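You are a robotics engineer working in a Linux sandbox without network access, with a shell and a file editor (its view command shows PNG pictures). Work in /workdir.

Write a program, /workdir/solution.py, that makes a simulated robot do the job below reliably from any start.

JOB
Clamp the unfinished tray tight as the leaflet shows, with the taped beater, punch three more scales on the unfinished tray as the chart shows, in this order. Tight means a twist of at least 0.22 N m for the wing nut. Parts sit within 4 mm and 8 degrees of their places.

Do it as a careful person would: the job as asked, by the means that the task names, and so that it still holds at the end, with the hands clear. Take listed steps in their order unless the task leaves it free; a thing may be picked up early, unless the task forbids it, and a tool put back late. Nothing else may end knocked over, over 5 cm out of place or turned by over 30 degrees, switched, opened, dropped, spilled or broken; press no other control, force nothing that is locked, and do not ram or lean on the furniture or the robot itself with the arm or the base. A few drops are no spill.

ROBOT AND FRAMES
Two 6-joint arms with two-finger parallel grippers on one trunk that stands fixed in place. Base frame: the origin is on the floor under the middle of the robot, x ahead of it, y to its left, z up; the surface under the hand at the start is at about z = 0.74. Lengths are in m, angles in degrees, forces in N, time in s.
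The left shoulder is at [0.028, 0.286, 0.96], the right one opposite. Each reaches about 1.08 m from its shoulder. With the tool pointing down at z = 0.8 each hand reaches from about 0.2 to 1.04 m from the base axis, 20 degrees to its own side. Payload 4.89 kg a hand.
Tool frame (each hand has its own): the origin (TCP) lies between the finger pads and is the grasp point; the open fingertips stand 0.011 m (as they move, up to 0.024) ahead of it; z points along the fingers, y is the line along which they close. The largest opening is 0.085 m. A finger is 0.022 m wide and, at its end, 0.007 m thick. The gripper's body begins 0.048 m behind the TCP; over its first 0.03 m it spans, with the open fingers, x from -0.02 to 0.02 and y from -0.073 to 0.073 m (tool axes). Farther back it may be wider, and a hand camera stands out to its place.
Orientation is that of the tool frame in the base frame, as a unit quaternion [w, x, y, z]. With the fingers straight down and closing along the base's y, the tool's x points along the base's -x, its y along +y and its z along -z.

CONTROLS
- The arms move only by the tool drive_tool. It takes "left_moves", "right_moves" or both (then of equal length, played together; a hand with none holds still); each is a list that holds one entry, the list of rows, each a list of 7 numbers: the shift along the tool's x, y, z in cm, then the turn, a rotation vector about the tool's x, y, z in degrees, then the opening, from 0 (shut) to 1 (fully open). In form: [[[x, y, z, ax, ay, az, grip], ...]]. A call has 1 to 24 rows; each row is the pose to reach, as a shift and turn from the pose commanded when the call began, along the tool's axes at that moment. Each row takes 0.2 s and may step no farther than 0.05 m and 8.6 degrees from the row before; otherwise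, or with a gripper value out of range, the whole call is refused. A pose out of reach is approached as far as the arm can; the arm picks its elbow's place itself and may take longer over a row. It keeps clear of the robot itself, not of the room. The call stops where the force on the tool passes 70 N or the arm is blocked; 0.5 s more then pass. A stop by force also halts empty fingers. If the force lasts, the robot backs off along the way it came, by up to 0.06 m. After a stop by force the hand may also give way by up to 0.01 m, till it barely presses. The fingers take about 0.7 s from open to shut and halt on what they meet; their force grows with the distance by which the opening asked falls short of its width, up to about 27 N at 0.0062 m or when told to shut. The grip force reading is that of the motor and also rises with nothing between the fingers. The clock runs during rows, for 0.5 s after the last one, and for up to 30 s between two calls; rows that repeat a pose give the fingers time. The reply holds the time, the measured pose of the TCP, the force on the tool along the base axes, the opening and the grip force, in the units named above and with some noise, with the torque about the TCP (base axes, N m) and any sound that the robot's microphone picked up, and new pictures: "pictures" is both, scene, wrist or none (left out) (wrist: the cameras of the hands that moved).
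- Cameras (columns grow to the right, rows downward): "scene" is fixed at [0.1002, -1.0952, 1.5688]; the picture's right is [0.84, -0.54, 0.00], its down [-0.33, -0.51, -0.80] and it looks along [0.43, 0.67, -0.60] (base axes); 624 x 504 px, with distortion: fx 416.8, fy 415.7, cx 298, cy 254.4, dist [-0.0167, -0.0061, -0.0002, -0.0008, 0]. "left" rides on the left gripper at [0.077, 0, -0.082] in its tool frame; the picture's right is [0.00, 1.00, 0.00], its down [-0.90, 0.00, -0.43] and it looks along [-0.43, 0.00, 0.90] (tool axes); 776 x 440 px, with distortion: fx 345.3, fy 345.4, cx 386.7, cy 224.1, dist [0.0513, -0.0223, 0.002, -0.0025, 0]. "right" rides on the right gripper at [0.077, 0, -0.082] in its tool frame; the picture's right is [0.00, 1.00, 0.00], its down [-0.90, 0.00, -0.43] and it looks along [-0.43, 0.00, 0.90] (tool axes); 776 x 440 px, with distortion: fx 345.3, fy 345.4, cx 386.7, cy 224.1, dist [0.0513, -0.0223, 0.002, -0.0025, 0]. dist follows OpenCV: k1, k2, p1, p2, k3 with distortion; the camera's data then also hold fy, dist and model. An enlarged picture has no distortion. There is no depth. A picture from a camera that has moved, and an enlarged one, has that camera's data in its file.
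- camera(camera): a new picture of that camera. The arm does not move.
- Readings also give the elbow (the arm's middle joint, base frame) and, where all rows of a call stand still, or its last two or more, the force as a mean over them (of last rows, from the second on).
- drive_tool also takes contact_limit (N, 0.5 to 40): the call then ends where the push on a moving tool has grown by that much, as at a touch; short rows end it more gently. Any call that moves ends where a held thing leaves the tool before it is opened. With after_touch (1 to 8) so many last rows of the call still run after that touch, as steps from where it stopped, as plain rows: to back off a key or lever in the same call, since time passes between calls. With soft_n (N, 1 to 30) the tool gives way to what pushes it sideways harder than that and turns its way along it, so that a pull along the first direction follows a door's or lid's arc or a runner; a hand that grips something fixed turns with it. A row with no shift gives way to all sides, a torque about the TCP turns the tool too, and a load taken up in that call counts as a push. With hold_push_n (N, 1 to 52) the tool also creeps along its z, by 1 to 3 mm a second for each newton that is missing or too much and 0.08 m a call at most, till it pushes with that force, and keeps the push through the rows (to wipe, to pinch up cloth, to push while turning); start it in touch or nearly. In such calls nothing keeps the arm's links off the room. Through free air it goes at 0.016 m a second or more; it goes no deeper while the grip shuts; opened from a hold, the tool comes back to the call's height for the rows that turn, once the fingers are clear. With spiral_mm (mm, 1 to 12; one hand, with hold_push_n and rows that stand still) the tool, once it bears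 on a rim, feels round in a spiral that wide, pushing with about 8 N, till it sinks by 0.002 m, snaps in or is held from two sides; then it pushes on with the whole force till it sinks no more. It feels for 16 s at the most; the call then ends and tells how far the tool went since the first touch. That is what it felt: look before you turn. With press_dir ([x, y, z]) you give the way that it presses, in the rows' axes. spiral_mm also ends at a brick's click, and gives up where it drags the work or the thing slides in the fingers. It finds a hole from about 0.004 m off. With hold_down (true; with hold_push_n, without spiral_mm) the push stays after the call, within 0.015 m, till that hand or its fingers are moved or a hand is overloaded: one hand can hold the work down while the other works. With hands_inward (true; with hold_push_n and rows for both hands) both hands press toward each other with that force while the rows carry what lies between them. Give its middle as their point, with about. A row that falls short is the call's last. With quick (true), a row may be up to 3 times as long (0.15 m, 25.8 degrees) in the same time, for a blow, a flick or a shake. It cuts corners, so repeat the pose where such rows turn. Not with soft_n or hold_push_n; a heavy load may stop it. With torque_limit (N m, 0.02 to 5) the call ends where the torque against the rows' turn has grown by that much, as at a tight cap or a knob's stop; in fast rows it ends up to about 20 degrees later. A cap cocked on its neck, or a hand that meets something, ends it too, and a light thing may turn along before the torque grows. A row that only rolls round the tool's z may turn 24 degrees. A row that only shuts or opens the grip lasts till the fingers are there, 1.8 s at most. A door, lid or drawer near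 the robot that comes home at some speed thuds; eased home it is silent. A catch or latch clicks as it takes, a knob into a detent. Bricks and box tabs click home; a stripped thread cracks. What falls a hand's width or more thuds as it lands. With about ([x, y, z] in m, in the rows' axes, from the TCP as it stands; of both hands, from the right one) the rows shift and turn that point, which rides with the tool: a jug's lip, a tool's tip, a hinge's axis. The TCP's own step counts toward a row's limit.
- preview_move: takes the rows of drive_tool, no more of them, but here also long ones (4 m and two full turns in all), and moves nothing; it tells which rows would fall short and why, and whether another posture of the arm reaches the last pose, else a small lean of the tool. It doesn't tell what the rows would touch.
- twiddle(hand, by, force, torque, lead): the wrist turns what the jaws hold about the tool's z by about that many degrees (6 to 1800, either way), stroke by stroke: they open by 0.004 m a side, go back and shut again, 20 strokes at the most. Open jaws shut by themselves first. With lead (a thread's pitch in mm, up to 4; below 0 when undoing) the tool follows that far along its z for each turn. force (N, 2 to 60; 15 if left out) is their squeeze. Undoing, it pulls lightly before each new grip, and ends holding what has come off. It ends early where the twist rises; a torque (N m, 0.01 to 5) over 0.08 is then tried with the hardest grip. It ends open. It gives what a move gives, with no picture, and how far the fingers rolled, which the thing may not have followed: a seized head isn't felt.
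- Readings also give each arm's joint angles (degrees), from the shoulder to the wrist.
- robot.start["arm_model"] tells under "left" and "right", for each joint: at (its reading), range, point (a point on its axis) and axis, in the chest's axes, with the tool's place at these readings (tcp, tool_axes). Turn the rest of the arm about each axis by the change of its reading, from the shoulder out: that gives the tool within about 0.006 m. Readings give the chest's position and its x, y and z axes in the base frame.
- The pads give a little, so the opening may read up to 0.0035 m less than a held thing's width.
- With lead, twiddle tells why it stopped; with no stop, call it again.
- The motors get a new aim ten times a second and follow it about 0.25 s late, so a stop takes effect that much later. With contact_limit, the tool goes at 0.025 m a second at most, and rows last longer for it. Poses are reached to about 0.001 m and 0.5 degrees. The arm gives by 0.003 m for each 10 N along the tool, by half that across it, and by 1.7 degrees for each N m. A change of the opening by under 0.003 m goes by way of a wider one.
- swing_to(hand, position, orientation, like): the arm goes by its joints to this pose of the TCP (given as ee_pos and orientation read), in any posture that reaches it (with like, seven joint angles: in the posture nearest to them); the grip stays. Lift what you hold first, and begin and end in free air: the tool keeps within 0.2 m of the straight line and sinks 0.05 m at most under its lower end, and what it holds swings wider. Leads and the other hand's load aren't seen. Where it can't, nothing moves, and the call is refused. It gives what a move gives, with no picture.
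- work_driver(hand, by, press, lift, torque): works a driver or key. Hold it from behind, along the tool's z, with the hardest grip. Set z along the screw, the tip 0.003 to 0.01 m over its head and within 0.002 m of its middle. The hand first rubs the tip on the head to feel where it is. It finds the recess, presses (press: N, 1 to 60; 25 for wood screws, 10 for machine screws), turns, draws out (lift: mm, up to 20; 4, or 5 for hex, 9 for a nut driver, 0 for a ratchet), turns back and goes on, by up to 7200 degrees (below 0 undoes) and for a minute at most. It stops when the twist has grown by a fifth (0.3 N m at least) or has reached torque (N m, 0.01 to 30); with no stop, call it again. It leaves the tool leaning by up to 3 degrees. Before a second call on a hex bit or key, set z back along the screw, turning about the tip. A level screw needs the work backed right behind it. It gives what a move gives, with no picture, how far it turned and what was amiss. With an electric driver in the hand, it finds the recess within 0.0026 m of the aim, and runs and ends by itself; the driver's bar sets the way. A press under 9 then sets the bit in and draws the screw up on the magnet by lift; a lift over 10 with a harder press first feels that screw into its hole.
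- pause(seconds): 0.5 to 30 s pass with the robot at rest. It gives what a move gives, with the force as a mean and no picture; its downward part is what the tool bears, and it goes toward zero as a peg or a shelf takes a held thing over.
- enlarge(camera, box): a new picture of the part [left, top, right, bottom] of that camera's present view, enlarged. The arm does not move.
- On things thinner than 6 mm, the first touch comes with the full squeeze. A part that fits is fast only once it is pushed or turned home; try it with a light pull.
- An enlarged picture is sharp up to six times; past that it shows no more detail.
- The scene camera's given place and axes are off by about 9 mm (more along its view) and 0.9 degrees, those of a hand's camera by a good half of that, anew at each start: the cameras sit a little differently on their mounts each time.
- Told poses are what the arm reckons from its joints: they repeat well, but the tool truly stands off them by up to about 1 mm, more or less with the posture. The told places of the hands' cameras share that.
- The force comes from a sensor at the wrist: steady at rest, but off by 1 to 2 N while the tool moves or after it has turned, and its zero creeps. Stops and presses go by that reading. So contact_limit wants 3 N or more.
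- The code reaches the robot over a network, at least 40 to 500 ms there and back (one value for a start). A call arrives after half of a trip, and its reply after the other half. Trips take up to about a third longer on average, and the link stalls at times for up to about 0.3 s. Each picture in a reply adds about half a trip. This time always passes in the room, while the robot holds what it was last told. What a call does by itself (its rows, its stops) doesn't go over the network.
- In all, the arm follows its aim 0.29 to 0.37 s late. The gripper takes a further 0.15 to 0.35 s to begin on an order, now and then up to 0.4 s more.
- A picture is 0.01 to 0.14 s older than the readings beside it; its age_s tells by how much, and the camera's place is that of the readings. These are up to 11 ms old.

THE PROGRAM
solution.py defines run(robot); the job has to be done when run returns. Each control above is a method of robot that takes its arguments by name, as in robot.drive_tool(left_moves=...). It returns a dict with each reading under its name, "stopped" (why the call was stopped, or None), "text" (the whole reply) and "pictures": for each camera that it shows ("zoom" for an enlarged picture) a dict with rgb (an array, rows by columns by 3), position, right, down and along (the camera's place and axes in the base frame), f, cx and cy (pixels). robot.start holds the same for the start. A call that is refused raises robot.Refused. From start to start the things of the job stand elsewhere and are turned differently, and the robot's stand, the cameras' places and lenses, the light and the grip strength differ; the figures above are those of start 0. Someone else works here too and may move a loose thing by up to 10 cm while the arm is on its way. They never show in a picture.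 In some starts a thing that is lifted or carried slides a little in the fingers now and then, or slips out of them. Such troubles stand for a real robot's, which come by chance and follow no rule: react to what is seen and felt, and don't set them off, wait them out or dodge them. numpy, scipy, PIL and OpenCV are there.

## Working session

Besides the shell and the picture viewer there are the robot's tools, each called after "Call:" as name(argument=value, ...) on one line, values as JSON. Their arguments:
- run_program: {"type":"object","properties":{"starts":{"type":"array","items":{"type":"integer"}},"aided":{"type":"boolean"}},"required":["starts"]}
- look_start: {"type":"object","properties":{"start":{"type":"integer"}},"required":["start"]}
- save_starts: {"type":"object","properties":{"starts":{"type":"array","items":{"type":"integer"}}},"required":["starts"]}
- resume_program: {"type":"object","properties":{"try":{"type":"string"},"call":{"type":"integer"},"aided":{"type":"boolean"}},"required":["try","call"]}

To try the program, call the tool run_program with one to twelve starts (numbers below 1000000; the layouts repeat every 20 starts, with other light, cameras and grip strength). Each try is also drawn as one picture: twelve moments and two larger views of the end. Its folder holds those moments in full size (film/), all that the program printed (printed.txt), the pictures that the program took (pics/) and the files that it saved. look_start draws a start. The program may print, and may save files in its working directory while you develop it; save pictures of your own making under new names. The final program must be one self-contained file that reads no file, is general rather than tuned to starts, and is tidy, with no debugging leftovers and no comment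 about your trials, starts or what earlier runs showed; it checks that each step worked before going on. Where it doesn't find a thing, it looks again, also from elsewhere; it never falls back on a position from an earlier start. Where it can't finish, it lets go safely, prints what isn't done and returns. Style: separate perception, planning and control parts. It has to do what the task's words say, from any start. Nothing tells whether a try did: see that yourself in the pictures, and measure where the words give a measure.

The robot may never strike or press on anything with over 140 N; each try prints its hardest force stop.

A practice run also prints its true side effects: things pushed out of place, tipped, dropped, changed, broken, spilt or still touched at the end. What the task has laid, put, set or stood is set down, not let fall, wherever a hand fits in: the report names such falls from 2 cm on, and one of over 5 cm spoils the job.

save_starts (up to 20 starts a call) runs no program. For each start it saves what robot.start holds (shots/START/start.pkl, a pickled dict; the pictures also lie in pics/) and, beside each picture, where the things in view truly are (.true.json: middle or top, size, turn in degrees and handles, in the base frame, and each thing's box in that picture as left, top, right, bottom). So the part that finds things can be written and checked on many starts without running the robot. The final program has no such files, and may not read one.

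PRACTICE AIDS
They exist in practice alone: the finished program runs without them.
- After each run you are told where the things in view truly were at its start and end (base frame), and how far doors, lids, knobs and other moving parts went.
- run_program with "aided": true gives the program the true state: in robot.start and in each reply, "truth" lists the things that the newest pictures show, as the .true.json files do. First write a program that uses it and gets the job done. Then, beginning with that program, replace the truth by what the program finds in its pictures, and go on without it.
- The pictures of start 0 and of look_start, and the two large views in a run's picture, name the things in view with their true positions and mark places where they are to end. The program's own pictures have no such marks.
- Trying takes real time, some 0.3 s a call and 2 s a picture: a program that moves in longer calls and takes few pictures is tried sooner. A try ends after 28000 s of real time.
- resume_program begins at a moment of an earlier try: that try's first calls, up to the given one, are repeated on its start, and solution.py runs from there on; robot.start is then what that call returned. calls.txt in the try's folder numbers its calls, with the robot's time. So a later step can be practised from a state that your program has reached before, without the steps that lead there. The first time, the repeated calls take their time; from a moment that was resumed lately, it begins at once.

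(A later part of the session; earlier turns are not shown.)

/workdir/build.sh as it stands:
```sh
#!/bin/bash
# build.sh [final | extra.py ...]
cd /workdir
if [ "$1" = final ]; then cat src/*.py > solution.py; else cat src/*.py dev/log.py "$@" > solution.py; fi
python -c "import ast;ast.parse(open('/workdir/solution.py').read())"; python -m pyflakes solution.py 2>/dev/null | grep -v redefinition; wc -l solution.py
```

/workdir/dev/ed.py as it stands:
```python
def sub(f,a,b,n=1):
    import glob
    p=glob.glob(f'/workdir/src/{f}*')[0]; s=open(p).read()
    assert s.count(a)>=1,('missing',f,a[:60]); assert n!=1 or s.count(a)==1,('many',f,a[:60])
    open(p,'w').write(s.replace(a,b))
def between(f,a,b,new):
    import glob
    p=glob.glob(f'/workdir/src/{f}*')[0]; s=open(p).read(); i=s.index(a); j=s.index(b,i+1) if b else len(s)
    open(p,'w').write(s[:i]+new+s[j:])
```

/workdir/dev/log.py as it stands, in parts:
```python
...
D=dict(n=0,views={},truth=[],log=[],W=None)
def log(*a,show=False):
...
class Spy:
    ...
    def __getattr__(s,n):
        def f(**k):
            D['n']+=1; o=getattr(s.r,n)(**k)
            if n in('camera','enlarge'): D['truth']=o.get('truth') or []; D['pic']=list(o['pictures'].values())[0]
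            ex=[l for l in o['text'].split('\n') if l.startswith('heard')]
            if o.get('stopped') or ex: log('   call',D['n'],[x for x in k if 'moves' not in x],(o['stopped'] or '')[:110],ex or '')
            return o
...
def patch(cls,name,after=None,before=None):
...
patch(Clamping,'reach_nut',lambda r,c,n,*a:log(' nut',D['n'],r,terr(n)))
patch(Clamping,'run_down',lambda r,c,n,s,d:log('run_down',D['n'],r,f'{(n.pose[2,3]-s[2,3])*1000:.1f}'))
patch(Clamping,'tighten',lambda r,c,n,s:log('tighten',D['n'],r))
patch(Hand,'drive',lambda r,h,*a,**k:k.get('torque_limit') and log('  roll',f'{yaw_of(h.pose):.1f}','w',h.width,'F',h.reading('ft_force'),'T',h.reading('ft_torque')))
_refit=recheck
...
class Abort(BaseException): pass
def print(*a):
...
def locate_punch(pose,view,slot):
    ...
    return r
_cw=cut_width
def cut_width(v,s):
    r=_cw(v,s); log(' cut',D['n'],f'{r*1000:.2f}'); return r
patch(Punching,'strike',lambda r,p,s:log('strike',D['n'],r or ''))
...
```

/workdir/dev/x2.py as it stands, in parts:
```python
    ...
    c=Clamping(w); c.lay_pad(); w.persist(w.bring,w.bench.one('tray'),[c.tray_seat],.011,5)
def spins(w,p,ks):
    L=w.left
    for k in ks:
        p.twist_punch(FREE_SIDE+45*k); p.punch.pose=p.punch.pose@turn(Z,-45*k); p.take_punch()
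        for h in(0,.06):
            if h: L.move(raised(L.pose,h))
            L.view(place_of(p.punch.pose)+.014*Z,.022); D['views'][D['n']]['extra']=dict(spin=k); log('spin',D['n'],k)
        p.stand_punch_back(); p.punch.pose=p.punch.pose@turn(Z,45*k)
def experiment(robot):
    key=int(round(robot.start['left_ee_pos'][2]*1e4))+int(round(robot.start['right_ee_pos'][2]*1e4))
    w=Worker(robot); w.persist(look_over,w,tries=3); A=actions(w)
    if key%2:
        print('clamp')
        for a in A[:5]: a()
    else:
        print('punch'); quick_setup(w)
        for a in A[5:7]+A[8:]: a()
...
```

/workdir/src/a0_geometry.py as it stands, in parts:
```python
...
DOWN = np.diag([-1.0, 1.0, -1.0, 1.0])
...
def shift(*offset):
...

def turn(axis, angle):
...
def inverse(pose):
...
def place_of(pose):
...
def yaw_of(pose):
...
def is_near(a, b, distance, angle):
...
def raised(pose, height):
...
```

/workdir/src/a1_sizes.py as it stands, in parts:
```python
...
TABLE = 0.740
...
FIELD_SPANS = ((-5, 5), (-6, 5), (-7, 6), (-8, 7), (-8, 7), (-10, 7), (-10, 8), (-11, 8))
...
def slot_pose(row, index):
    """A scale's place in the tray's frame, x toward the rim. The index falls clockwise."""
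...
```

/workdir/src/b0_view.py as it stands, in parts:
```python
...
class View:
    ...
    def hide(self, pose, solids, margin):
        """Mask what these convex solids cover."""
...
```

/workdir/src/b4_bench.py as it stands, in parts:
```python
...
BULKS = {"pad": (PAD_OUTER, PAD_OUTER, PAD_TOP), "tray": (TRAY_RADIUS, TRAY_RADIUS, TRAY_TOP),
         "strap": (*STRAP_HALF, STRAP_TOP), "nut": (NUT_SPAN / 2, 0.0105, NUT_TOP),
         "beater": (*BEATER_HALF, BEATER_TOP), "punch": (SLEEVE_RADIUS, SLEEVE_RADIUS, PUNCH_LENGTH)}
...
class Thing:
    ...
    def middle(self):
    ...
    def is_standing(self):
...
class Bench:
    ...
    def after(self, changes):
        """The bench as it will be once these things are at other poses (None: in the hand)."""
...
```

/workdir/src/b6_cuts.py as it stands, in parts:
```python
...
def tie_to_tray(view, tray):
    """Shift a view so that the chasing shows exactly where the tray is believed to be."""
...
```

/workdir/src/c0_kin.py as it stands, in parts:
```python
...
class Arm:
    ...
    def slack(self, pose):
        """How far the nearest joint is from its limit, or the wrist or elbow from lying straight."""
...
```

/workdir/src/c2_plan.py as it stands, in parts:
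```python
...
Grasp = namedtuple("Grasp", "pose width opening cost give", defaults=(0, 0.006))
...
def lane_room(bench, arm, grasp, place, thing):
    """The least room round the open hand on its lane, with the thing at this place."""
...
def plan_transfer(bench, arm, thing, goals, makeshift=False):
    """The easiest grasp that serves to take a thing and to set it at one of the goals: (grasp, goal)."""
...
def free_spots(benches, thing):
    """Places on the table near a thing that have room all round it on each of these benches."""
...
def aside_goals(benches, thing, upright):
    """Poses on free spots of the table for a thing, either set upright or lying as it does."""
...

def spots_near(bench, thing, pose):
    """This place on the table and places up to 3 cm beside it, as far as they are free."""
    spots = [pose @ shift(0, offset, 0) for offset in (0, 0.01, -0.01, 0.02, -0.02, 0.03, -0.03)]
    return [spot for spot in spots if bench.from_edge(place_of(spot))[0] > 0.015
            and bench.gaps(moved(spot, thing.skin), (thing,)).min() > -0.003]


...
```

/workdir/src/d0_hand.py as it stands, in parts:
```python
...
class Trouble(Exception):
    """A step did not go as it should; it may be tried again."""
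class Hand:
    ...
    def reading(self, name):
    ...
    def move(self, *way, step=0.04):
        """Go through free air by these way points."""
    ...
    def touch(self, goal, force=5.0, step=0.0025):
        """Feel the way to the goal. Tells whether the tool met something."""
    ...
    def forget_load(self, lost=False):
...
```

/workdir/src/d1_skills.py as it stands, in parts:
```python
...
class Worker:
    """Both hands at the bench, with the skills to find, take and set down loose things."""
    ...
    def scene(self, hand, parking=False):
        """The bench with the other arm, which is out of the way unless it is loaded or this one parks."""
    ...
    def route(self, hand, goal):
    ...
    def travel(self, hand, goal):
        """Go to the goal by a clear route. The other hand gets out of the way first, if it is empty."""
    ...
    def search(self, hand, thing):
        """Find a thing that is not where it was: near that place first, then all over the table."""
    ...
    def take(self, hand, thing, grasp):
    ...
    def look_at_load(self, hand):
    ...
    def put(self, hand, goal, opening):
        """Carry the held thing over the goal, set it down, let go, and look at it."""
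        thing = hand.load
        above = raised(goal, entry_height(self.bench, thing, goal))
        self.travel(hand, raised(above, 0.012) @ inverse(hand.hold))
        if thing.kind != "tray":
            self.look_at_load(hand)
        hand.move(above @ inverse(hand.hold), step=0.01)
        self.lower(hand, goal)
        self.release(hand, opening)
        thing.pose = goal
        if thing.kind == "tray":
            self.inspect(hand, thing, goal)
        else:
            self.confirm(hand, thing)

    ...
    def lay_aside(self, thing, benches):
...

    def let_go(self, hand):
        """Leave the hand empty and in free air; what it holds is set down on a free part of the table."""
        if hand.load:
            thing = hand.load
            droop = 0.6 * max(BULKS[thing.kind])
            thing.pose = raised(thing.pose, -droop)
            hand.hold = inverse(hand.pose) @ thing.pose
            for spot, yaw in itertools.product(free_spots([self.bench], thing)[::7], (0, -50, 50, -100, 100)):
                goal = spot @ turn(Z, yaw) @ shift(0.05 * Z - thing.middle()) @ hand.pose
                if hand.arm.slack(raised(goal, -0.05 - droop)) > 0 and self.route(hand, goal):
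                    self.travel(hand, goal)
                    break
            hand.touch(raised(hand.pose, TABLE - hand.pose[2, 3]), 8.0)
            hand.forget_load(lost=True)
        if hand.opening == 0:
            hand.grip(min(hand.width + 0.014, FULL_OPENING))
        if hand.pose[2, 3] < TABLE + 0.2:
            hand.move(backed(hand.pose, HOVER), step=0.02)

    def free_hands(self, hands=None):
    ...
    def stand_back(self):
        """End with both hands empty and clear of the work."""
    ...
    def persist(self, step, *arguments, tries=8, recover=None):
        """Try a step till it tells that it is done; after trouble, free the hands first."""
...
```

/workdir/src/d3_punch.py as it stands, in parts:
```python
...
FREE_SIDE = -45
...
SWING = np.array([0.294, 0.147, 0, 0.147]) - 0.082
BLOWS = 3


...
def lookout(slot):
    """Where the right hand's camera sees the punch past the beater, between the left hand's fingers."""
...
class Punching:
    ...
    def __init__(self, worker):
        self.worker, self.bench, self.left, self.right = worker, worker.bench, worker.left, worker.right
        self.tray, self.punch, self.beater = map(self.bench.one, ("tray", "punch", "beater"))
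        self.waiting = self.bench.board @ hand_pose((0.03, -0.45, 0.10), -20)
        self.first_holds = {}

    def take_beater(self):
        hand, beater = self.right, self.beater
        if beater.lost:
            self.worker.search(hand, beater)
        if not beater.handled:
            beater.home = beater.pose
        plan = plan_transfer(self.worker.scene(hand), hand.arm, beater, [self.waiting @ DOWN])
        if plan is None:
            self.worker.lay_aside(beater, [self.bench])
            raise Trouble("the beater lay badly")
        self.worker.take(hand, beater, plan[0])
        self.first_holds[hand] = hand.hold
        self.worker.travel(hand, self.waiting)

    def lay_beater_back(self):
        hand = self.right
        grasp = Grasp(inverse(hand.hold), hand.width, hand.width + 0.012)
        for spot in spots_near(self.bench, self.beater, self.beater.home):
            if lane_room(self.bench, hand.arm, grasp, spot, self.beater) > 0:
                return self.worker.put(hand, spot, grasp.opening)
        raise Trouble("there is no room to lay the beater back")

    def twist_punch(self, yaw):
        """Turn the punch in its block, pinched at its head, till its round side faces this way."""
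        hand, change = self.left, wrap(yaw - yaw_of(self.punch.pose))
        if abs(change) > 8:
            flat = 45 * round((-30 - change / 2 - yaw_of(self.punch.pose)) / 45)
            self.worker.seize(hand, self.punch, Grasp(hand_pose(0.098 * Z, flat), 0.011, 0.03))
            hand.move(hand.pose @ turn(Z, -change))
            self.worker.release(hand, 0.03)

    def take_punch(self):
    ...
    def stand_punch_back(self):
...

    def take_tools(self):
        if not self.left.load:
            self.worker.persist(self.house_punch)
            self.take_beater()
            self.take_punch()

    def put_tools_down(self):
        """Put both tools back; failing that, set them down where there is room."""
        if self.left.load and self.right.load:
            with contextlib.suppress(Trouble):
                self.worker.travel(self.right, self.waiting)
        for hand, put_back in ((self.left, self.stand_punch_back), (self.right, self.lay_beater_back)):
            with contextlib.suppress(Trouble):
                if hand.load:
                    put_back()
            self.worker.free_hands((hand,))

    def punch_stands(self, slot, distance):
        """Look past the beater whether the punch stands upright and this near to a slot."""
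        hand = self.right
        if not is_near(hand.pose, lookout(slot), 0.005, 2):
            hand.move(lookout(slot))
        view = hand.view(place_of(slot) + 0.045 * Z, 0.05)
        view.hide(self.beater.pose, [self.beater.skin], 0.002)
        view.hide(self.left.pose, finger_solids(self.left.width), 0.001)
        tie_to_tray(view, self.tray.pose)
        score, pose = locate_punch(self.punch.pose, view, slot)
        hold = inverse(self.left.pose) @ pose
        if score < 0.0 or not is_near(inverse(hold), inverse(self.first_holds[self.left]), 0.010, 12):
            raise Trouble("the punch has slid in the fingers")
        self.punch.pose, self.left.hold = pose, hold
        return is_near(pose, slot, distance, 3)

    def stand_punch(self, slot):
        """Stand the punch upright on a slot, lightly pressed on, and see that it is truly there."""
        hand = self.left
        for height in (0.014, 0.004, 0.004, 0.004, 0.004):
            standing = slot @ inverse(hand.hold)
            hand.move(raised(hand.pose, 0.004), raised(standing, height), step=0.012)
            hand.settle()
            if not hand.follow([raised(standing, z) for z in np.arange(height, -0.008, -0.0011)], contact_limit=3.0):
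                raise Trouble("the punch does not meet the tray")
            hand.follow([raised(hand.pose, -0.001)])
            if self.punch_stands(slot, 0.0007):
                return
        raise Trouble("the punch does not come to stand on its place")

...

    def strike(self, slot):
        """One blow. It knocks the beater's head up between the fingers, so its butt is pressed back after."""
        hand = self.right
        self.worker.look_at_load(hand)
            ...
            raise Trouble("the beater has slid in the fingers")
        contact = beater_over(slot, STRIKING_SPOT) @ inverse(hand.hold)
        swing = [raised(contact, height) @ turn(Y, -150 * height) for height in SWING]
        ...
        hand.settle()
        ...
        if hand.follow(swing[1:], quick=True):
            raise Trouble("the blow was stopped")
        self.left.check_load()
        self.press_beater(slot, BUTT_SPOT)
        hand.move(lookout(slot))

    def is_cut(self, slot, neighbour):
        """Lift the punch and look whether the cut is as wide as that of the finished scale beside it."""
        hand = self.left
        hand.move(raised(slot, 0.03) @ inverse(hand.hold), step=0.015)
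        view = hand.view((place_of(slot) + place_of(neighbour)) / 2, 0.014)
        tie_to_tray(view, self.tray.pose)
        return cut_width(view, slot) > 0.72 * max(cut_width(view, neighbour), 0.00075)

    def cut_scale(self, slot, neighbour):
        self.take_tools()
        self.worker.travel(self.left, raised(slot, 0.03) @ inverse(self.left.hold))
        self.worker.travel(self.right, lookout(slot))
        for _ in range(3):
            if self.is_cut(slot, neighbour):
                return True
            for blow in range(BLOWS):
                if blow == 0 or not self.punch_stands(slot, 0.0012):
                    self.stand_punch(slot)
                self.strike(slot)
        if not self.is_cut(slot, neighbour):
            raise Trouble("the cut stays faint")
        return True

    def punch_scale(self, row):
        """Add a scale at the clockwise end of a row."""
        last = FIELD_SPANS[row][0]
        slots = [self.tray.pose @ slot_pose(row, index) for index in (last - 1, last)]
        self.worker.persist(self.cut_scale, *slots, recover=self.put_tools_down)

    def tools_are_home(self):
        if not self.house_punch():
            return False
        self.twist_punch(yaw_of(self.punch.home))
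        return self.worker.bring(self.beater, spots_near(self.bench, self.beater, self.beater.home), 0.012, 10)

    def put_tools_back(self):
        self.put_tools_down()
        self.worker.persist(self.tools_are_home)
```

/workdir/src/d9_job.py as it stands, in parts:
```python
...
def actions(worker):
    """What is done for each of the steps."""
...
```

View /workdir/view/a.png

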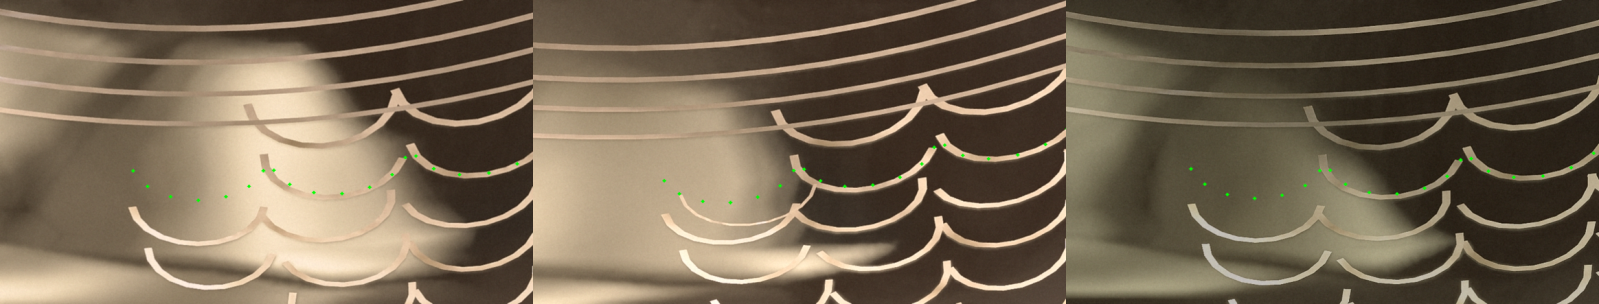

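```bash
cd /workdir/dev; cat > e.py <<'E'
from ed import *
sub('d1','''        if thing.kind != "tray":
            self.look_at_load''','''        if thing.kind not in ("tray", "punch"):
            self.look_at_load''')
between('d1','    def let_go(','        if hand.opening == 0:','''    def let_go(self, hand):
        """Leave the hand empty and in free air; what it holds is laid down on a free part of the table."""
        if hand.load:
            thing = hand.load
            droop = 0.6 * max(BULKS[thing.kind])
            for goal in dumping_poses(self.bench, thing, hand.pose):
                if hand.arm.slack(goal) > 0 and self.route(hand, raised(goal, droop + 0.05)):
                    with contextlib.suppress(Trouble):
                        self.travel(hand, raised(goal, droop + 0.05))
                    break
        if hand.load:
            hand.touch(raised(hand.pose, TABLE - hand.pose[2, 3]), 8.0)
            hand.forget_load(lost=True)
''')
sub('c2','''def spots_near(''','''def dumping_poses(bench, thing, tool):
    """Tool poses that bring a held thing's middle onto free spots of the table. The punch is laid flat."""
    tips = [turn(tool[:3, 1], angle) for angle in ((90, -90) if thing.is_standing() else (0,))]
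    tool = max((tip @ shift(-thing.middle()) @ tool for tip in tips), key=tilt_of)
    return [spot @ turn(Z, yaw) @ tool for spot in free_spots([bench], thing)[::7] for yaw in (0, -50, 50, -100, 100)]


def spots_near(''')
between('d3','    def take_beater(','    def twist_punch(','''    def take_beater(self):
        hand, beater = self.right, self.beater
        for _ in range(3):
            if beater.lost:
                self.worker.search(hand, beater)
            if not beater.handled:
                beater.home = beater.pose
            plan = plan_transfer(self.worker.scene(hand), hand.arm, beater, [self.waiting @ DOWN])
            if plan:
                self.worker.take(hand, beater, plan[0])
                self.first_holds[hand] = hand.hold
                return self.worker.travel(hand, self.waiting)
            self.worker.lay_aside(beater, [self.bench])
        raise Trouble("the beater cannot be taken by its middle")

    def lay_beater(self, spots):
        hand = self.right
        grasp = Grasp(inverse(hand.hold), hand.width, hand.width + 0.010)
        for spot in spots + aside_goals([self.bench], self.beater, True):
            if lane_room(self.worker.scene(hand), hand.arm, grasp, spot, self.beater) > 0.002:
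                return self.worker.put(hand, spot, grasp.opening)
        raise Trouble("there is no room to lay the beater down")

    def lay_beater_back(self):
        self.lay_beater(spots_near(self.bench, self.beater, self.beater.home))

''')
between('d3','    def take_tools(','    def put_tools_down(','''    def take_tools(self):
        if not self.left.load:
            self.worker.persist(self.house_punch)
        if not self.right.load:
            self.take_beater()
        if not self.left.load:
            self.take_punch()

''')
between('d3','        view.hide(self.left.pose','    def stand_punch(','''        tie_to_tray(view, self.tray.pose)
        score, pose = locate_punch(self.punch.pose, view, slot)
        if score < 0.0:
            raise Trouble("the punch is not where the fingers should hold it")
        self.punch.pose, self.left.hold = pose, inverse(self.left.pose) @ pose
        if not is_near(inverse(self.left.hold), inverse(self.first_holds[self.left]), 0.010, 12):
            raise Trouble("the punch has slid in the fingers")
        return is_near(pose, slot, distance, 3)

''')
between('d3','    def strike(','        contact = beater_over','''    def grip_is_good(self):
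        """Whether the beater still lies level, and deep enough between the fingers, to take a blow."""
        hand = self.right
        self.worker.look_at_load(hand)
        first, now = inverse(self.first_holds[hand]), inverse(hand.hold)
        return is_near(first, now, 0.02, 14) and now[2, 3] - first[2, 3] < 0.008

    def renew_grip(self, slot):
        """Lay the beater down and take it anew, if it has slid."""
        if not self.grip_is_good():
            self.lay_beater([])
            self.take_beater()
            self.worker.travel(self.right, lookout(slot))
            if not self.grip_is_good():
                raise Trouble("the beater slides in the fingers")

    def strike(self, slot):
        """One blow. It knocks the beater's head up between the fingers, so its butt is pressed back after."""
        hand = self.right
''')
sub('d3','''            raise Trouble("the blow was stopped")
''','''            raise Trouble("the blow was stopped")
        self.blows += 1
''')
between('d3','    def is_cut(','    def tools_are_home(','''    def is_cut(self, slot, neighbour):
        """Lift the punch and look whether the cut is as wide as that of the finished scale beside it.

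        A reflection in the tray can hide the cuts, so it may take a look from another side.
        """
        hand = self.left
        for aside in (0, 0.035, -0.035):
            hand.move(slot @ shift(0, aside, 0.03) @ inverse(hand.hold), step=0.015)
            view = hand.view((place_of(slot) + place_of(neighbour)) / 2, 0.014)
            tie_to_tray(view, self.tray.pose)
            if cut_width(view, slot) > 0.72 * max(cut_width(view, neighbour), 0.00075):
                return True
        return False

    def cut_scale(self, slot, neighbour):
        """Strike a few blows and look; again if the cut is faint."""
        self.take_tools()
        self.worker.travel(self.left, raised(slot, 0.03) @ inverse(self.left.hold))
        self.worker.travel(self.right, lookout(slot))
        while self.blows < FIRST_BLOWS or not self.is_cut(slot, neighbour):
            if self.blows >= MOST_BLOWS:
                print("A cut still looks faint after many blows.")
                break
            for blow in range(max(FIRST_BLOWS - self.blows, 2)):
                self.renew_grip(slot)
                if blow == 0 or not self.punch_stands(slot, 0.001):
                    self.stand_punch(slot)
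                self.strike(slot)
        return True

    def punch_scale(self, row):
        """Add a scale at the clockwise end of a row."""
        last, self.blows = FIELD_SPANS[row][0], 0
        slots = [self.tray.pose @ slot_pose(row, index) for index in (last - 1, last)]
        self.worker.persist(self.cut_scale, *slots, recover=self.put_tools_down)

''')
sub('d3','BLOWS = 3\n','FIRST_BLOWS, MOST_BLOWS = 3, 9\n')
sub('d3','        self.first_holds = {}\n','        self.first_holds, self.blows = {}, 0\n')
s=open('log.py').read()
s=s.replace("lambda r,c,n,s,d:log('run_down'","lambda r,c,n,s:log('run_down'").replace("lambda r,c,n,s:log('tighten',D['n'],r)","lambda r,c,n,s,m:log('tighten',D['n'],r,m,'|',*D.pop('tq',[]))")
s=s.replace("""patch(Hand,'drive',lambda r,h,*a,**k:k.get('torque_limit') and log('  roll',f'{yaw_of(h.pose):.1f}','w',h.width,'F',h.reading('ft_force'),'T',h.reading('ft_torque')))""","""def _dr(r,h,ch,*a,**k):
    if h.opening==.028 and len(ch)>2: D.setdefault('tq',[]).append(f"{yaw_of(h.pose):.0f}:{h.reading('ft_torque')[2]:.2f}")
    elif k.get('torque_limit'): log('  roll',f'{yaw_of(h.pose):.1f}','w',h.width,'F',h.reading('ft_force'),'T',h.reading('ft_torque'))
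patch(Hand,'drive',_dr)""")
s=s.replace("            D['n']+=1; o=getattr(s.r,n)(**k)\n","""            if D.get('over'): raise Abort('time')
            D['n']+=1; o=getattr(s.r,n)(**k)
            if o.get('time_s',0)>D.get('cap',1500): D['over']=1
""")
s=s.replace("def cut_width(v,s):\n    r=_cw(v,s); log(' cut',D['n'],f'{r*1000:.2f}'); return r","def cut_width(v,s):\n    r=_cw(v,s); log(' cut',D['n'],f'{r*1000:.2f}'); D['views'][D['n']].setdefault('extra',dict(cut=s)); return r")
open('log.py','w').write(s)
open('x2.py','w').write('''def spins(w,p,ks):
    L=w.left
    for k in ks:
        p.twist_punch(FREE_SIDE+45*k); p.punch.pose=p.punch.pose@turn(Z,-45*k); p.take_punch()
        for h in(0,.06):
            if h: L.move(raised(L.pose,h))
            L.view(place_of(p.punch.pose)+.014*Z,.022); D['views'][D['n']]['extra']=dict(spin=k); log('spin',D['n'],k)
        p.stand_punch_back(); p.punch.pose=p.punch.pose@turn(Z,45*k)
def experiment(robot):
    key=int(round(robot.start['left_ee_pos'][2]*1e4))+int(round(robot.start['right_ee_pos'][2]*1e4))
    w=Worker(robot); w.persist(look_over,w,tries=3); A=actions(w)
    try: spins(w,A[8].__self__,[key%8])
    except Trouble as e: print('spin',e); w.free_hands()
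    for a in A: a()
    w.stand_back(); print('DONE')
''')
E
python e.py; cd ..; ./build.sh dev/x2.py
```

```text
2240 solution.py
```

Call:
run_program(starts=[0,1,2,4,5,6,7,9,11,13,14,15], aided=true)

```text
start 0: the program ran to its end; ended at 1205 s after 553 calls; force stops 0; side effects: bench punch tipped; picture: runs/044_start0/film.png
truly, at the start (base frame, m): ring pad middle [0.689, -0.206, 0.747], turned -168.0 degrees; unfinished tray middle [0.705, -0.603, 0.761], turned 170.0 degrees; clamp strap middle [0.312, -0.109, 0.746], turned 55.0 degrees; clamp strap middle [0.43, -0.456, 0.746], turned -36.0 degrees; wing nut middle [0.288, -0.004, 0.753], turned -156.0 degrees; wing nut middle [0.29, -0.404, 0.753], turned -140.0 degrees; taped beater middle [0.53, 0.134, 0.755], turned -3.0 degrees; orange punch middle [0.639, 0.03, 0.796], turned 0.0 degrees
truly, at the end (base frame, m): ring pad middle [0.455, -0.13, 0.777], turned -168.0 degrees; unfinished tray middle [0.454, -0.13, 0.805], turned -89.0 degrees; clamp strap middle [0.455, -0.309, 0.832], turned -90.0 degrees; wing nut middle [0.455, 0.049, 0.851], turned 114.0 degrees; wing nut middle [0.455, -0.309, 0.851], turned -160.0 degrees; taped beater middle [0.53, 0.134, 0.755], turned -3.0 degrees
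truly, parts that move: light switch rocker turns from -7 (shut) to 7 (open) degrees: 7 at the start, 7 to 7 on the way, 7 at the end
spin the punch does not go down into its place
876 the punch is nowhere to be seen.
1032 the punch is nowhere to be seen.
1205 the punch is nowhere to be seen.
1205.2 ABORT
1205.2 end calls 553 cpu 89

start 1: the program ran to its end; ended at 346 s after 144 calls; force stops 2, the hardest at 70 N; side effects: none; picture: runs/044_start1/film.png
truly, at the start (base frame, m): ring pad middle [0.687, -0.352, 0.747], turned 176.0 degrees; unfinished tray middle [0.623, -0.68, 0.761], turned -95.0 degrees; clamp strap middle [0.303, -0.113, 0.746], turned -155.0 degrees; clamp strap middle [0.292, -0.262, 0.746], turned -82.0 degrees; wing nut middle [0.34, 0.051, 0.753], turned 64.0 degrees; wing nut middle [0.279, -0.402, 0.753], turned -172.0 degrees; taped beater middle [0.594, 0.044, 0.755], turned -16.0 degrees; orange punch middle [0.639, -0.07, 0.796], turned 0.0 degrees
truly, at the end (base frame, m): ring pad middle [0.456, -0.23, 0.777], turned 176.0 degrees; unfinished tray middle [0.623, -0.68, 0.761], turned -95.0 degrees; clamp strap middle [0.303, -0.113, 0.746], turned -155.0 degrees; clamp strap middle [0.325, -0.193, 0.746], turned -75.0 degrees; wing nut middle [0.34, 0.051, 0.753], turned 64.0 degrees; wing nut middle [0.37, -0.709, 0.753], turned 135.0 degrees; taped beater middle [0.594, 0.044, 0.755], turned -16.0 degrees; orange punch middle [0.639, -0.07, 0.796], turned 0.0 degrees
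spin the punch is no longer where it was
131 the pad slipped out of the fingers.
225 the fingers did not close on the strap as they should.
268 the strap slipped out of the fingers.
308 the fingers did not close on the strap as they should.
346 the fingers did not close on the strap as they should.
 345.9 ABORT
 345.9 end calls 144 cpu 58

start 2: the program ran to its end; ended at 1227 s after 495 calls; force stops 0; side effects: bench punch tipped; picture: runs/044_start2/film.png
truly, at the start (base frame, m): ring pad middle [0.737, -0.149, 0.747], turned -91.0 degrees; unfinished tray middle [0.557, -0.542, 0.761], turned 91.0 degrees; clamp strap middle [0.375, -0.044, 0.746], turned -86.0 degrees; clamp strap middle [0.332, -0.238, 0.746], turned 92.0 degrees; wing nut middle [0.321, 0.199, 0.753], turned -148.0 degrees; wing nut middle [0.505, -0.337, 0.753], turned -8.0 degrees; taped beater middle [0.54, 0.183, 0.755], turned 167.0 degrees; orange punch middle [0.689, 0.08, 0.796], turned 0.0 degrees
truly, at the end (base frame, m): ring pad middle [0.505, -0.081, 0.777], turned -89.0 degrees; unfinished tray middle [0.505, -0.08, 0.805], turned -90.0 degrees; clamp strap middle [0.505, -0.259, 0.832], turned -90.0 degrees; clamp strap middle [0.505, 0.1, 0.832], turned 90.0 degrees; wing nut middle [0.505, 0.099, 0.851], turned 116.0 degrees; wing nut middle [0.505, -0.259, 0.851], turned -127.0 degrees; taped beater middle [0.545, 0.205, 0.755], turned 166.0 degrees; orange punch middle [0.737, -0.291, 0.746], turned 165.0 degrees; clamping leaflet middle [0.962, -0.043, 0.873], turned -85.0 degrees
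truly, parts that move: light switch rocker turns from -7 (shut) to 7 (open) degrees: 7 at the start, 7 to 7 on the way, 7 at the end
464 the nut is no longer where it was.
1004 the punch has slid in the fingers.
1119 the punch is no longer where it was.
1168 the punch is no longer where it was.
1226 the punch is no longer where it was.
1226.1 ABORT
1226.1 end calls 495 cpu 84

start 4: the program ran to its end; ended at 1228 s after 507 calls; force stops 0; side effects: bench punch tipped; picture: runs/044_start4/film.png
truly, at the start (base frame, m): ring pad middle [0.689, -0.284, 0.747], turned -87.0 degrees; unfinished tray middle [0.648, -0.727, 0.761], turned -83.0 degrees; clamp strap middle [0.296, -0.08, 0.746], turned 115.0 degrees; clamp strap middle [0.307, -0.179, 0.746], turned -76.0 degrees; wing nut middle [0.269, 0.073, 0.753], turned -85.0 degrees; wing nut middle [0.435, -0.464, 0.753], turned 100.0 degrees; taped beater middle [0.493, 0.098, 0.755], turned 5.0 degrees; orange punch middle [0.639, -0.02, 0.796], turned 0.0 degrees
truly, at the end (base frame, m): ring pad middle [0.455, -0.181, 0.777], turned -88.0 degrees; unfinished tray middle [0.453, -0.18, 0.805], turned -92.0 degrees; clamp strap middle [0.454, -0.002, 0.832], turned 89.0 degrees; clamp strap middle [0.455, -0.36, 0.832], turned -91.0 degrees; wing nut middle [0.455, -0.001, 0.851], turned -94.0 degrees; wing nut middle [0.455, -0.359, 0.851], turned 48.0 degrees; taped beater middle [0.493, 0.098, 0.755], turned 5.0 degrees; orange punch middle [0.708, -0.289, 0.746], turned -91.0 degrees; clamping leaflet middle [0.922, -0.222, 0.873], turned -88.0 degrees
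truly, parts that move: light switch rocker turns from -7 (shut) to 7 (open) degrees: 7 at the start, 7 to 7 on the way, 7 at the end
spin the punch lies otherwise than planned for
159 the strap slipped out of the fingers.
200 the strap slipped out of the fingers.
559 the nut lies otherwise than planned for.
937 the punch lies otherwise than planned for.
974 the punch does not go down into its place.
1018 the punch is no longer where it was.
1086 the punch lies otherwise than planned for.
1130 the punch does not go down into its place.
1192 the punch is no longer where it was.
1227 the punch is no longer where it was.
1227.2 ABORT
1227.2 end calls 507 cpu 108

start 5: the program ran to its end; ended at 1447 s after 664 calls; force stops 0; side effects: bench punch tipped; picture: runs/044_start5/film.png
truly, at the start (base frame, m): ring pad middle [0.72, -0.182, 0.747], turned 137.0 degrees; unfinished tray middle [0.747, -0.68, 0.761], turned -122.0 degrees; clamp strap middle [0.351, -0.114, 0.746], turned 168.0 degrees; clamp strap middle [0.349, -0.346, 0.746], turned -88.0 degrees; wing nut middle [0.339, 0.009, 0.753], turned 149.0 degrees; wing nut middle [0.393, -0.466, 0.753], turned -131.0 degrees; taped beater middle [0.577, 0.122, 0.755], turned 2.0 degrees; orange punch middle [0.689, -0.02, 0.796], turned 0.0 degrees
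truly, at the end (base frame, m): ring pad middle [0.505, -0.18, 0.777], turned -158.0 degrees; unfinished tray middle [0.506, -0.18, 0.805], turned -91.0 degrees; clamp strap middle [0.505, 0.0, 0.832], turned -90.0 degrees; clamp strap middle [0.505, -0.359, 0.832], turned -91.0 degrees; wing nut middle [0.505, -0.001, 0.851], turned 88.0 degrees; wing nut middle [0.505, -0.359, 0.851], turned -161.0 degrees; taped beater middle [0.549, -0.647, 0.763], turned -16.0 degrees
truly, parts that move: light switch rocker turns from -7 (shut) to 7 (open) degrees: 7 at the start, 7 to 7 on the way, 7 at the end
171 the pad does not go down into its place.
392 the strap slipped out of the fingers.
862 the left hand fell short of its goal.
1041 the punch is nowhere to be seen.
1124 the punch is no longer where it was.
1290 the punch is nowhere to be seen.
1447 the punch is nowhere to be seen.
1446.7 ABORT
1446.7 end calls 664 cpu 103

start 6: the program ran to its end; ended at 1027 s after 415 calls; force stops 0; side effects: bench punch tipped; picture: runs/044_start6/film.png
truly, at the start (base frame, m): ring pad middle [0.611, -0.135, 0.747], turned -169.0 degrees; unfinished tray middle [0.606, -0.553, 0.761], turned -1.0 degrees; clamp strap middle [0.266, 0.054, 0.746], turned 89.0 degrees; clamp strap middle [0.256, -0.152, 0.746], turned -132.0 degrees; wing nut middle [0.241, 0.139, 0.753], turned -39.0 degrees; wing nut middle [0.36, -0.362, 0.753], turned -7.0 degrees; taped beater middle [0.392, 0.229, 0.755], turned -1.0 degrees; clamping leaflet middle [0.841, -0.055, 0.873], turned -92.0 degrees; orange punch middle [0.589, 0.08, 0.796], turned 0.0 degrees; light switch rocker middle [0.984, 0.0, 1.193], turned to 7.0 degrees (shut -7.0, open 7.0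)
truly, at the end (base frame, m): ring pad middle [0.405, -0.08, 0.777], turned -169.0 degrees; unfinished tray middle [0.405, -0.079, 0.805], turned -92.0 degrees; clamp strap middle [0.405, 0.099, 0.832], turned 90.0 degrees; clamp strap middle [0.405, -0.259, 0.832], turned 90.0 degrees; wing nut middle [0.405, 0.099, 0.851], turned -65.0 degrees; wing nut middle [0.405, -0.259, 0.851], turned 50.0 degrees; taped beater middle [0.393, 0.229, 0.755], turned -1.0 degrees; orange punch middle [0.585, -0.001, 0.746], turned 176.0 degrees; clamping leaflet middle [0.841, -0.055, 0.873], turned -92.0 degrees
truly, parts that move: light switch rocker turns from -7 (shut) to 7 (open) degrees: 7 at the start, 7 to 7 on the way, 7 at the end
229 the fingers met something on their way to the strap.
946 the punch does not come to stand on its place.
1026 there is no way to take the punch.
1026 there is no way to take the punch.
1026 there is no way to take the punch.
1026.5 ABORT
1026.5 end calls 415 cpu 63

start 7: the program ran to its end; ended at 1063 s after 442 calls; force stops 0; side effects: bench punch tipped; picture: runs/044_start7/film.png
truly, at the start (base frame, m): ring pad middle [0.677, -0.089, 0.747], turned -70.0 degrees; unfinished tray middle [0.629, -0.572, 0.761], turned -153.0 degrees; clamp strap middle [0.291, 0.023, 0.746], turned -90.0 degrees; clamp strap middle [0.281, -0.15, 0.746], turned -34.0 degrees; wing nut middle [0.296, 0.118, 0.753], turned 125.0 degrees; wing nut middle [0.373, -0.381, 0.753], turned 102.0 degrees; taped beater middle [0.521, 0.182, 0.755], turned -14.0 degrees; orange punch middle [0.639, 0.08, 0.796], turned 0.0 degrees
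truly, at the end (base frame, m): ring pad middle [0.455, -0.08, 0.777], turned -70.0 degrees; unfinished tray middle [0.454, -0.079, 0.805], turned -91.0 degrees; clamp strap middle [0.455, 0.099, 0.832], turned -90.0 degrees; clamp strap middle [0.455, -0.258, 0.832], turned -90.0 degrees; wing nut middle [0.455, 0.099, 0.851], turned 87.0 degrees; wing nut middle [0.455, -0.259, 0.851], turned 45.0 degrees; taped beater middle [0.527, 0.201, 0.755], turned -14.0 degrees; orange punch middle [0.723, 0.071, 0.746], turned -3.0 degrees; clamping leaflet middle [0.92, -0.104, 0.873], turned -88.0 degrees
truly, parts that move: light switch rocker turns from -7 (shut) to 7 (open) degrees: 7 at the start, 7 to 7 on the way, 7 at the end
323 the strap is no longer where it was.
907 the punch does not come to stand on its place.
1000 the punch is no longer where it was.
1031 the punch is no longer where it was.
1063 the punch is no longer where it was.
1062.8 ABORT
1062.8 end calls 442 cpu 77

start 9: the program ran to its end; ended at 1454 s after 582 calls; force stops 0; side effects: bench punch tipped; the machine was left at fault (fault bench tray); picture: runs/044_start9/film.png
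truly, at the start (base frame, m): ring pad middle [0.772, -0.169, 0.747], turned 14.0 degrees; unfinished tray middle [0.792, -0.557, 0.761], turned -144.0 degrees; clamp strap middle [0.518, -0.408, 0.746], turned 141.0 degrees; clamp strap middle [0.425, -0.388, 0.746], turned 179.0 degrees; wing nut middle [0.393, -0.144, 0.753], turned -111.0 degrees; wing nut middle [0.379, -0.334, 0.753], turned 161.0 degrees; taped beater middle [0.644, 0.138, 0.755], turned 168.0 degrees; orange punch middle [0.739, 0.03, 0.796], turned 0.0 degrees
truly, at the end (base frame, m): ring pad middle [0.555, -0.13, 0.777], turned 15.0 degrees; unfinished tray middle [0.555, -0.13, 0.805], turned -89.0 degrees; clamp strap middle [0.555, -0.309, 0.832], turned 90.0 degrees; clamp strap middle [0.555, 0.049, 0.832], turned -90.0 degrees; wing nut middle [0.555, -0.309, 0.851], turned -131.0 degrees; wing nut middle [0.555, 0.049, 0.851], turned 84.0 degrees; taped beater middle [0.611, -0.59, 0.755], turned -45.0 degrees; orange punch middle [0.731, 0.129, 0.746], turned 46.0 degrees; clamping leaflet middle [1.01, -0.106, 0.873], turned -90.0 degrees
truly, parts that move: light switch rocker turns from -7 (shut) to 7 (open) degrees: 7 at the start, 7 to 7 on the way, 7 at the end
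spin the punch is no longer where it was
757 the beater is no longer where it was.
836 the beater is no longer where it was.
1105 the punch has slid in the fingers.
1342 the punch is nowhere to be seen.
1390 the punch is no longer where it was.
1422 the punch is no longer where it was.
1454 the punch is no longer where it was.
1453.8 ABORT
1453.8 end calls 582 cpu 109

start 11: the program ran to its end; ended at 1093 s after 504 calls; force stops 0; side effects: none; picture: runs/044_start11/film.png
truly, at the start (base frame, m): ring pad middle [0.668, -0.36, 0.747], turned 142.0 degrees; unfinished tray middle [0.578, -0.804, 0.761], turned -59.0 degrees; clamp strap middle [0.327, -0.508, 0.746], turned 165.0 degrees; clamp strap middle [0.303, -0.264, 0.746], turned 93.0 degrees; wing nut middle [0.29, 0.014, 0.753], turned 82.0 degrees; wing nut middle [0.434, -0.53, 0.753], turned 174.0 degrees; taped beater middle [0.515, 0.047, 0.755], turned 5.0 degrees; orange punch middle [0.639, -0.07, 0.796], turned 0.0 degrees
truly, at the end (base frame, m): unfinished tray middle [0.456, -0.23, 0.805], turned -89.0 degrees; clamp strap middle [0.456, -0.408, 0.832], turned 90.0 degrees; clamp strap middle [0.455, -0.052, 0.832], turned 90.0 degrees; wing nut middle [0.455, -0.051, 0.851], turned 89.0 degrees; wing nut middle [0.455, -0.409, 0.851], turned -158.0 degrees; taped beater middle [0.515, 0.047, 0.755], turned 5.0 degrees
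1022 the punch is no longer where it was.
1049 the punch is no longer where it was.
DONE
1093.0 end calls 504 cpu 62

start 13: the program ran to its end; ended at 1502 s after 649 calls; force stops 0; side effects: bench punch tipped; bench punch is still touched; picture: runs/044_start13/film.png
truly, at the start (base frame, m): ring pad middle [0.698, -0.252, 0.747], turned 85.0 degrees; unfinished tray middle [0.759, -0.577, 0.761], turned -81.0 degrees; clamp strap middle [0.283, -0.02, 0.746], turned 38.0 degrees; clamp strap middle [0.307, -0.37, 0.746], turned 32.0 degrees; wing nut middle [0.295, 0.118, 0.753], turned 107.0 degrees; wing nut middle [0.43, -0.437, 0.753], turned 95.0 degrees; taped beater middle [0.43, 0.19, 0.755], turned 178.0 degrees; orange punch middle [0.639, 0.03, 0.796], turned 0.0 degrees
truly, at the end (base frame, m): ring pad middle [0.456, -0.13, 0.777], turned 88.0 degrees; unfinished tray middle [0.456, -0.13, 0.805], turned -90.0 degrees; clamp strap middle [0.455, 0.049, 0.832], turned 90.0 degrees; clamp strap middle [0.454, -0.308, 0.832], turned 90.0 degrees; wing nut middle [0.455, 0.049, 0.851], turned 89.0 degrees; wing nut middle [0.455, -0.309, 0.851], turned 51.0 degrees; taped beater middle [0.428, 0.181, 0.755], turned 177.0 degrees; orange punch middle [0.725, 0.035, 0.747], turned 138.0 degrees; clamping leaflet middle [0.927, -0.017, 0.873], turned -89.0 degrees
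truly, parts that move: light switch rocker turns from -7 (shut) to 7 (open) degrees: 7 at the start, 7 to 7 on the way, 7 at the end
spin the punch does not go down into its place
865 the punch has slid in the fingers.
1073 the punch has slid in the fingers.
1215 the punch does not go down into its place.
1275 the punch is no longer where it was.
1442 it did not work in several tries.
1501.7 ABORT
1501.7 end calls 649 cpu 123

start 14: the program ran to its end; ended at 936 s after 412 calls; force stops 0; side effects: bench punch tipped; the machine was left at fault (fault bench tray); picture: runs/044_start14/film.png
truly, at the start (base frame, m): ring pad middle [0.68, -0.271, 0.747], turned -95.0 degrees; unfinished tray middle [0.677, -0.66, 0.761], turned 170.0 degrees; clamp strap middle [0.291, -0.046, 0.746], turned -162.0 degrees; clamp strap middle [0.307, -0.41, 0.746], turned 107.0 degrees; wing nut middle [0.304, -0.218, 0.753], turned 148.0 degrees; wing nut middle [0.288, -0.32, 0.753], turned 14.0 degrees; taped beater middle [0.515, 0.104, 0.755], turned -7.0 degrees; orange punch middle [0.639, -0.02, 0.796], turned 0.0 degrees
truly, at the end (base frame, m): ring pad middle [0.457, -0.179, 0.777], turned -94.0 degrees; unfinished tray middle [0.455, -0.18, 0.805], turned -89.0 degrees; clamp strap middle [0.456, 0.0, 0.832], turned -90.0 degrees; wing nut middle [0.455, -0.001, 0.851], turned 88.0 degrees; taped beater middle [0.519, 0.13, 0.755], turned -4.0 degrees; orange punch middle [0.645, 0.073, 0.746], turned -114.0 degrees; clamping leaflet middle [0.908, -0.207, 0.873], turned -92.0 degrees
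spin the punch is no longer where it was
851 the punch has slid in the fingers.
936 there is no way to take the punch.
936 there is no way to take the punch.
936 there is no way to take the punch.
 936.3 ABORT
 936.3 end calls 412 cpu 62

start 15: the program ran to its end; ended at 1229 s after 487 calls; force stops 0; side effects: bench punch tipped; the machine was left at fault (fault bench tray); picture: runs/044_start15/film.png
truly, at the start (base frame, m): ring pad middle [0.724, -0.178, 0.747], turned -34.0 degrees; unfinished tray middle [0.606, -0.655, 0.761], turned 80.0 degrees; clamp strap middle [0.353, 0.012, 0.746], turned 111.0 degrees; clamp strap middle [0.366, -0.421, 0.746], turned -88.0 degrees; wing nut middle [0.34, -0.217, 0.753], turned 131.0 degrees; wing nut middle [0.346, -0.302, 0.753], turned 109.0 degrees; taped beater middle [0.535, 0.145, 0.755], turned 4.0 degrees; orange punch middle [0.689, 0.03, 0.796], turned 0.0 degrees
truly, at the end (base frame, m): ring pad middle [0.505, -0.13, 0.777], turned -33.0 degrees; unfinished tray middle [0.505, -0.13, 0.805], turned -89.0 degrees; clamp strap middle [0.506, 0.048, 0.832], turned 90.0 degrees; wing nut middle [0.505, 0.049, 0.851], turned 87.0 degrees; wing nut middle [0.505, -0.309, 0.851], turned 53.0 degrees; taped beater middle [0.555, -0.588, 0.83], turned -20.0 degrees; orange punch middle [0.69, 0.029, 0.796], turned 0.0 degrees; clamping leaflet middle [0.976, -0.117, 0.873], turned -91.0 degrees
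truly, parts that move: light switch rocker turns from -7 (shut) to 7 (open) degrees: 7 at the start, 7 to 7 on the way, 7 at the end
spin the punch is no longer where it was
279 the strap is no longer where it was.
853 the punch has slid in the fingers.
978 the punch lies otherwise than planned for.
1018 the punch does not go down into its place.
1072 the punch lies otherwise than planned for.
1111 the punch is no longer where it was.
1160 the punch is no longer where it was.
1228 the punch is no longer where it was.
1228.0 ABORT
1228.0 end calls 487 cpu 78
```

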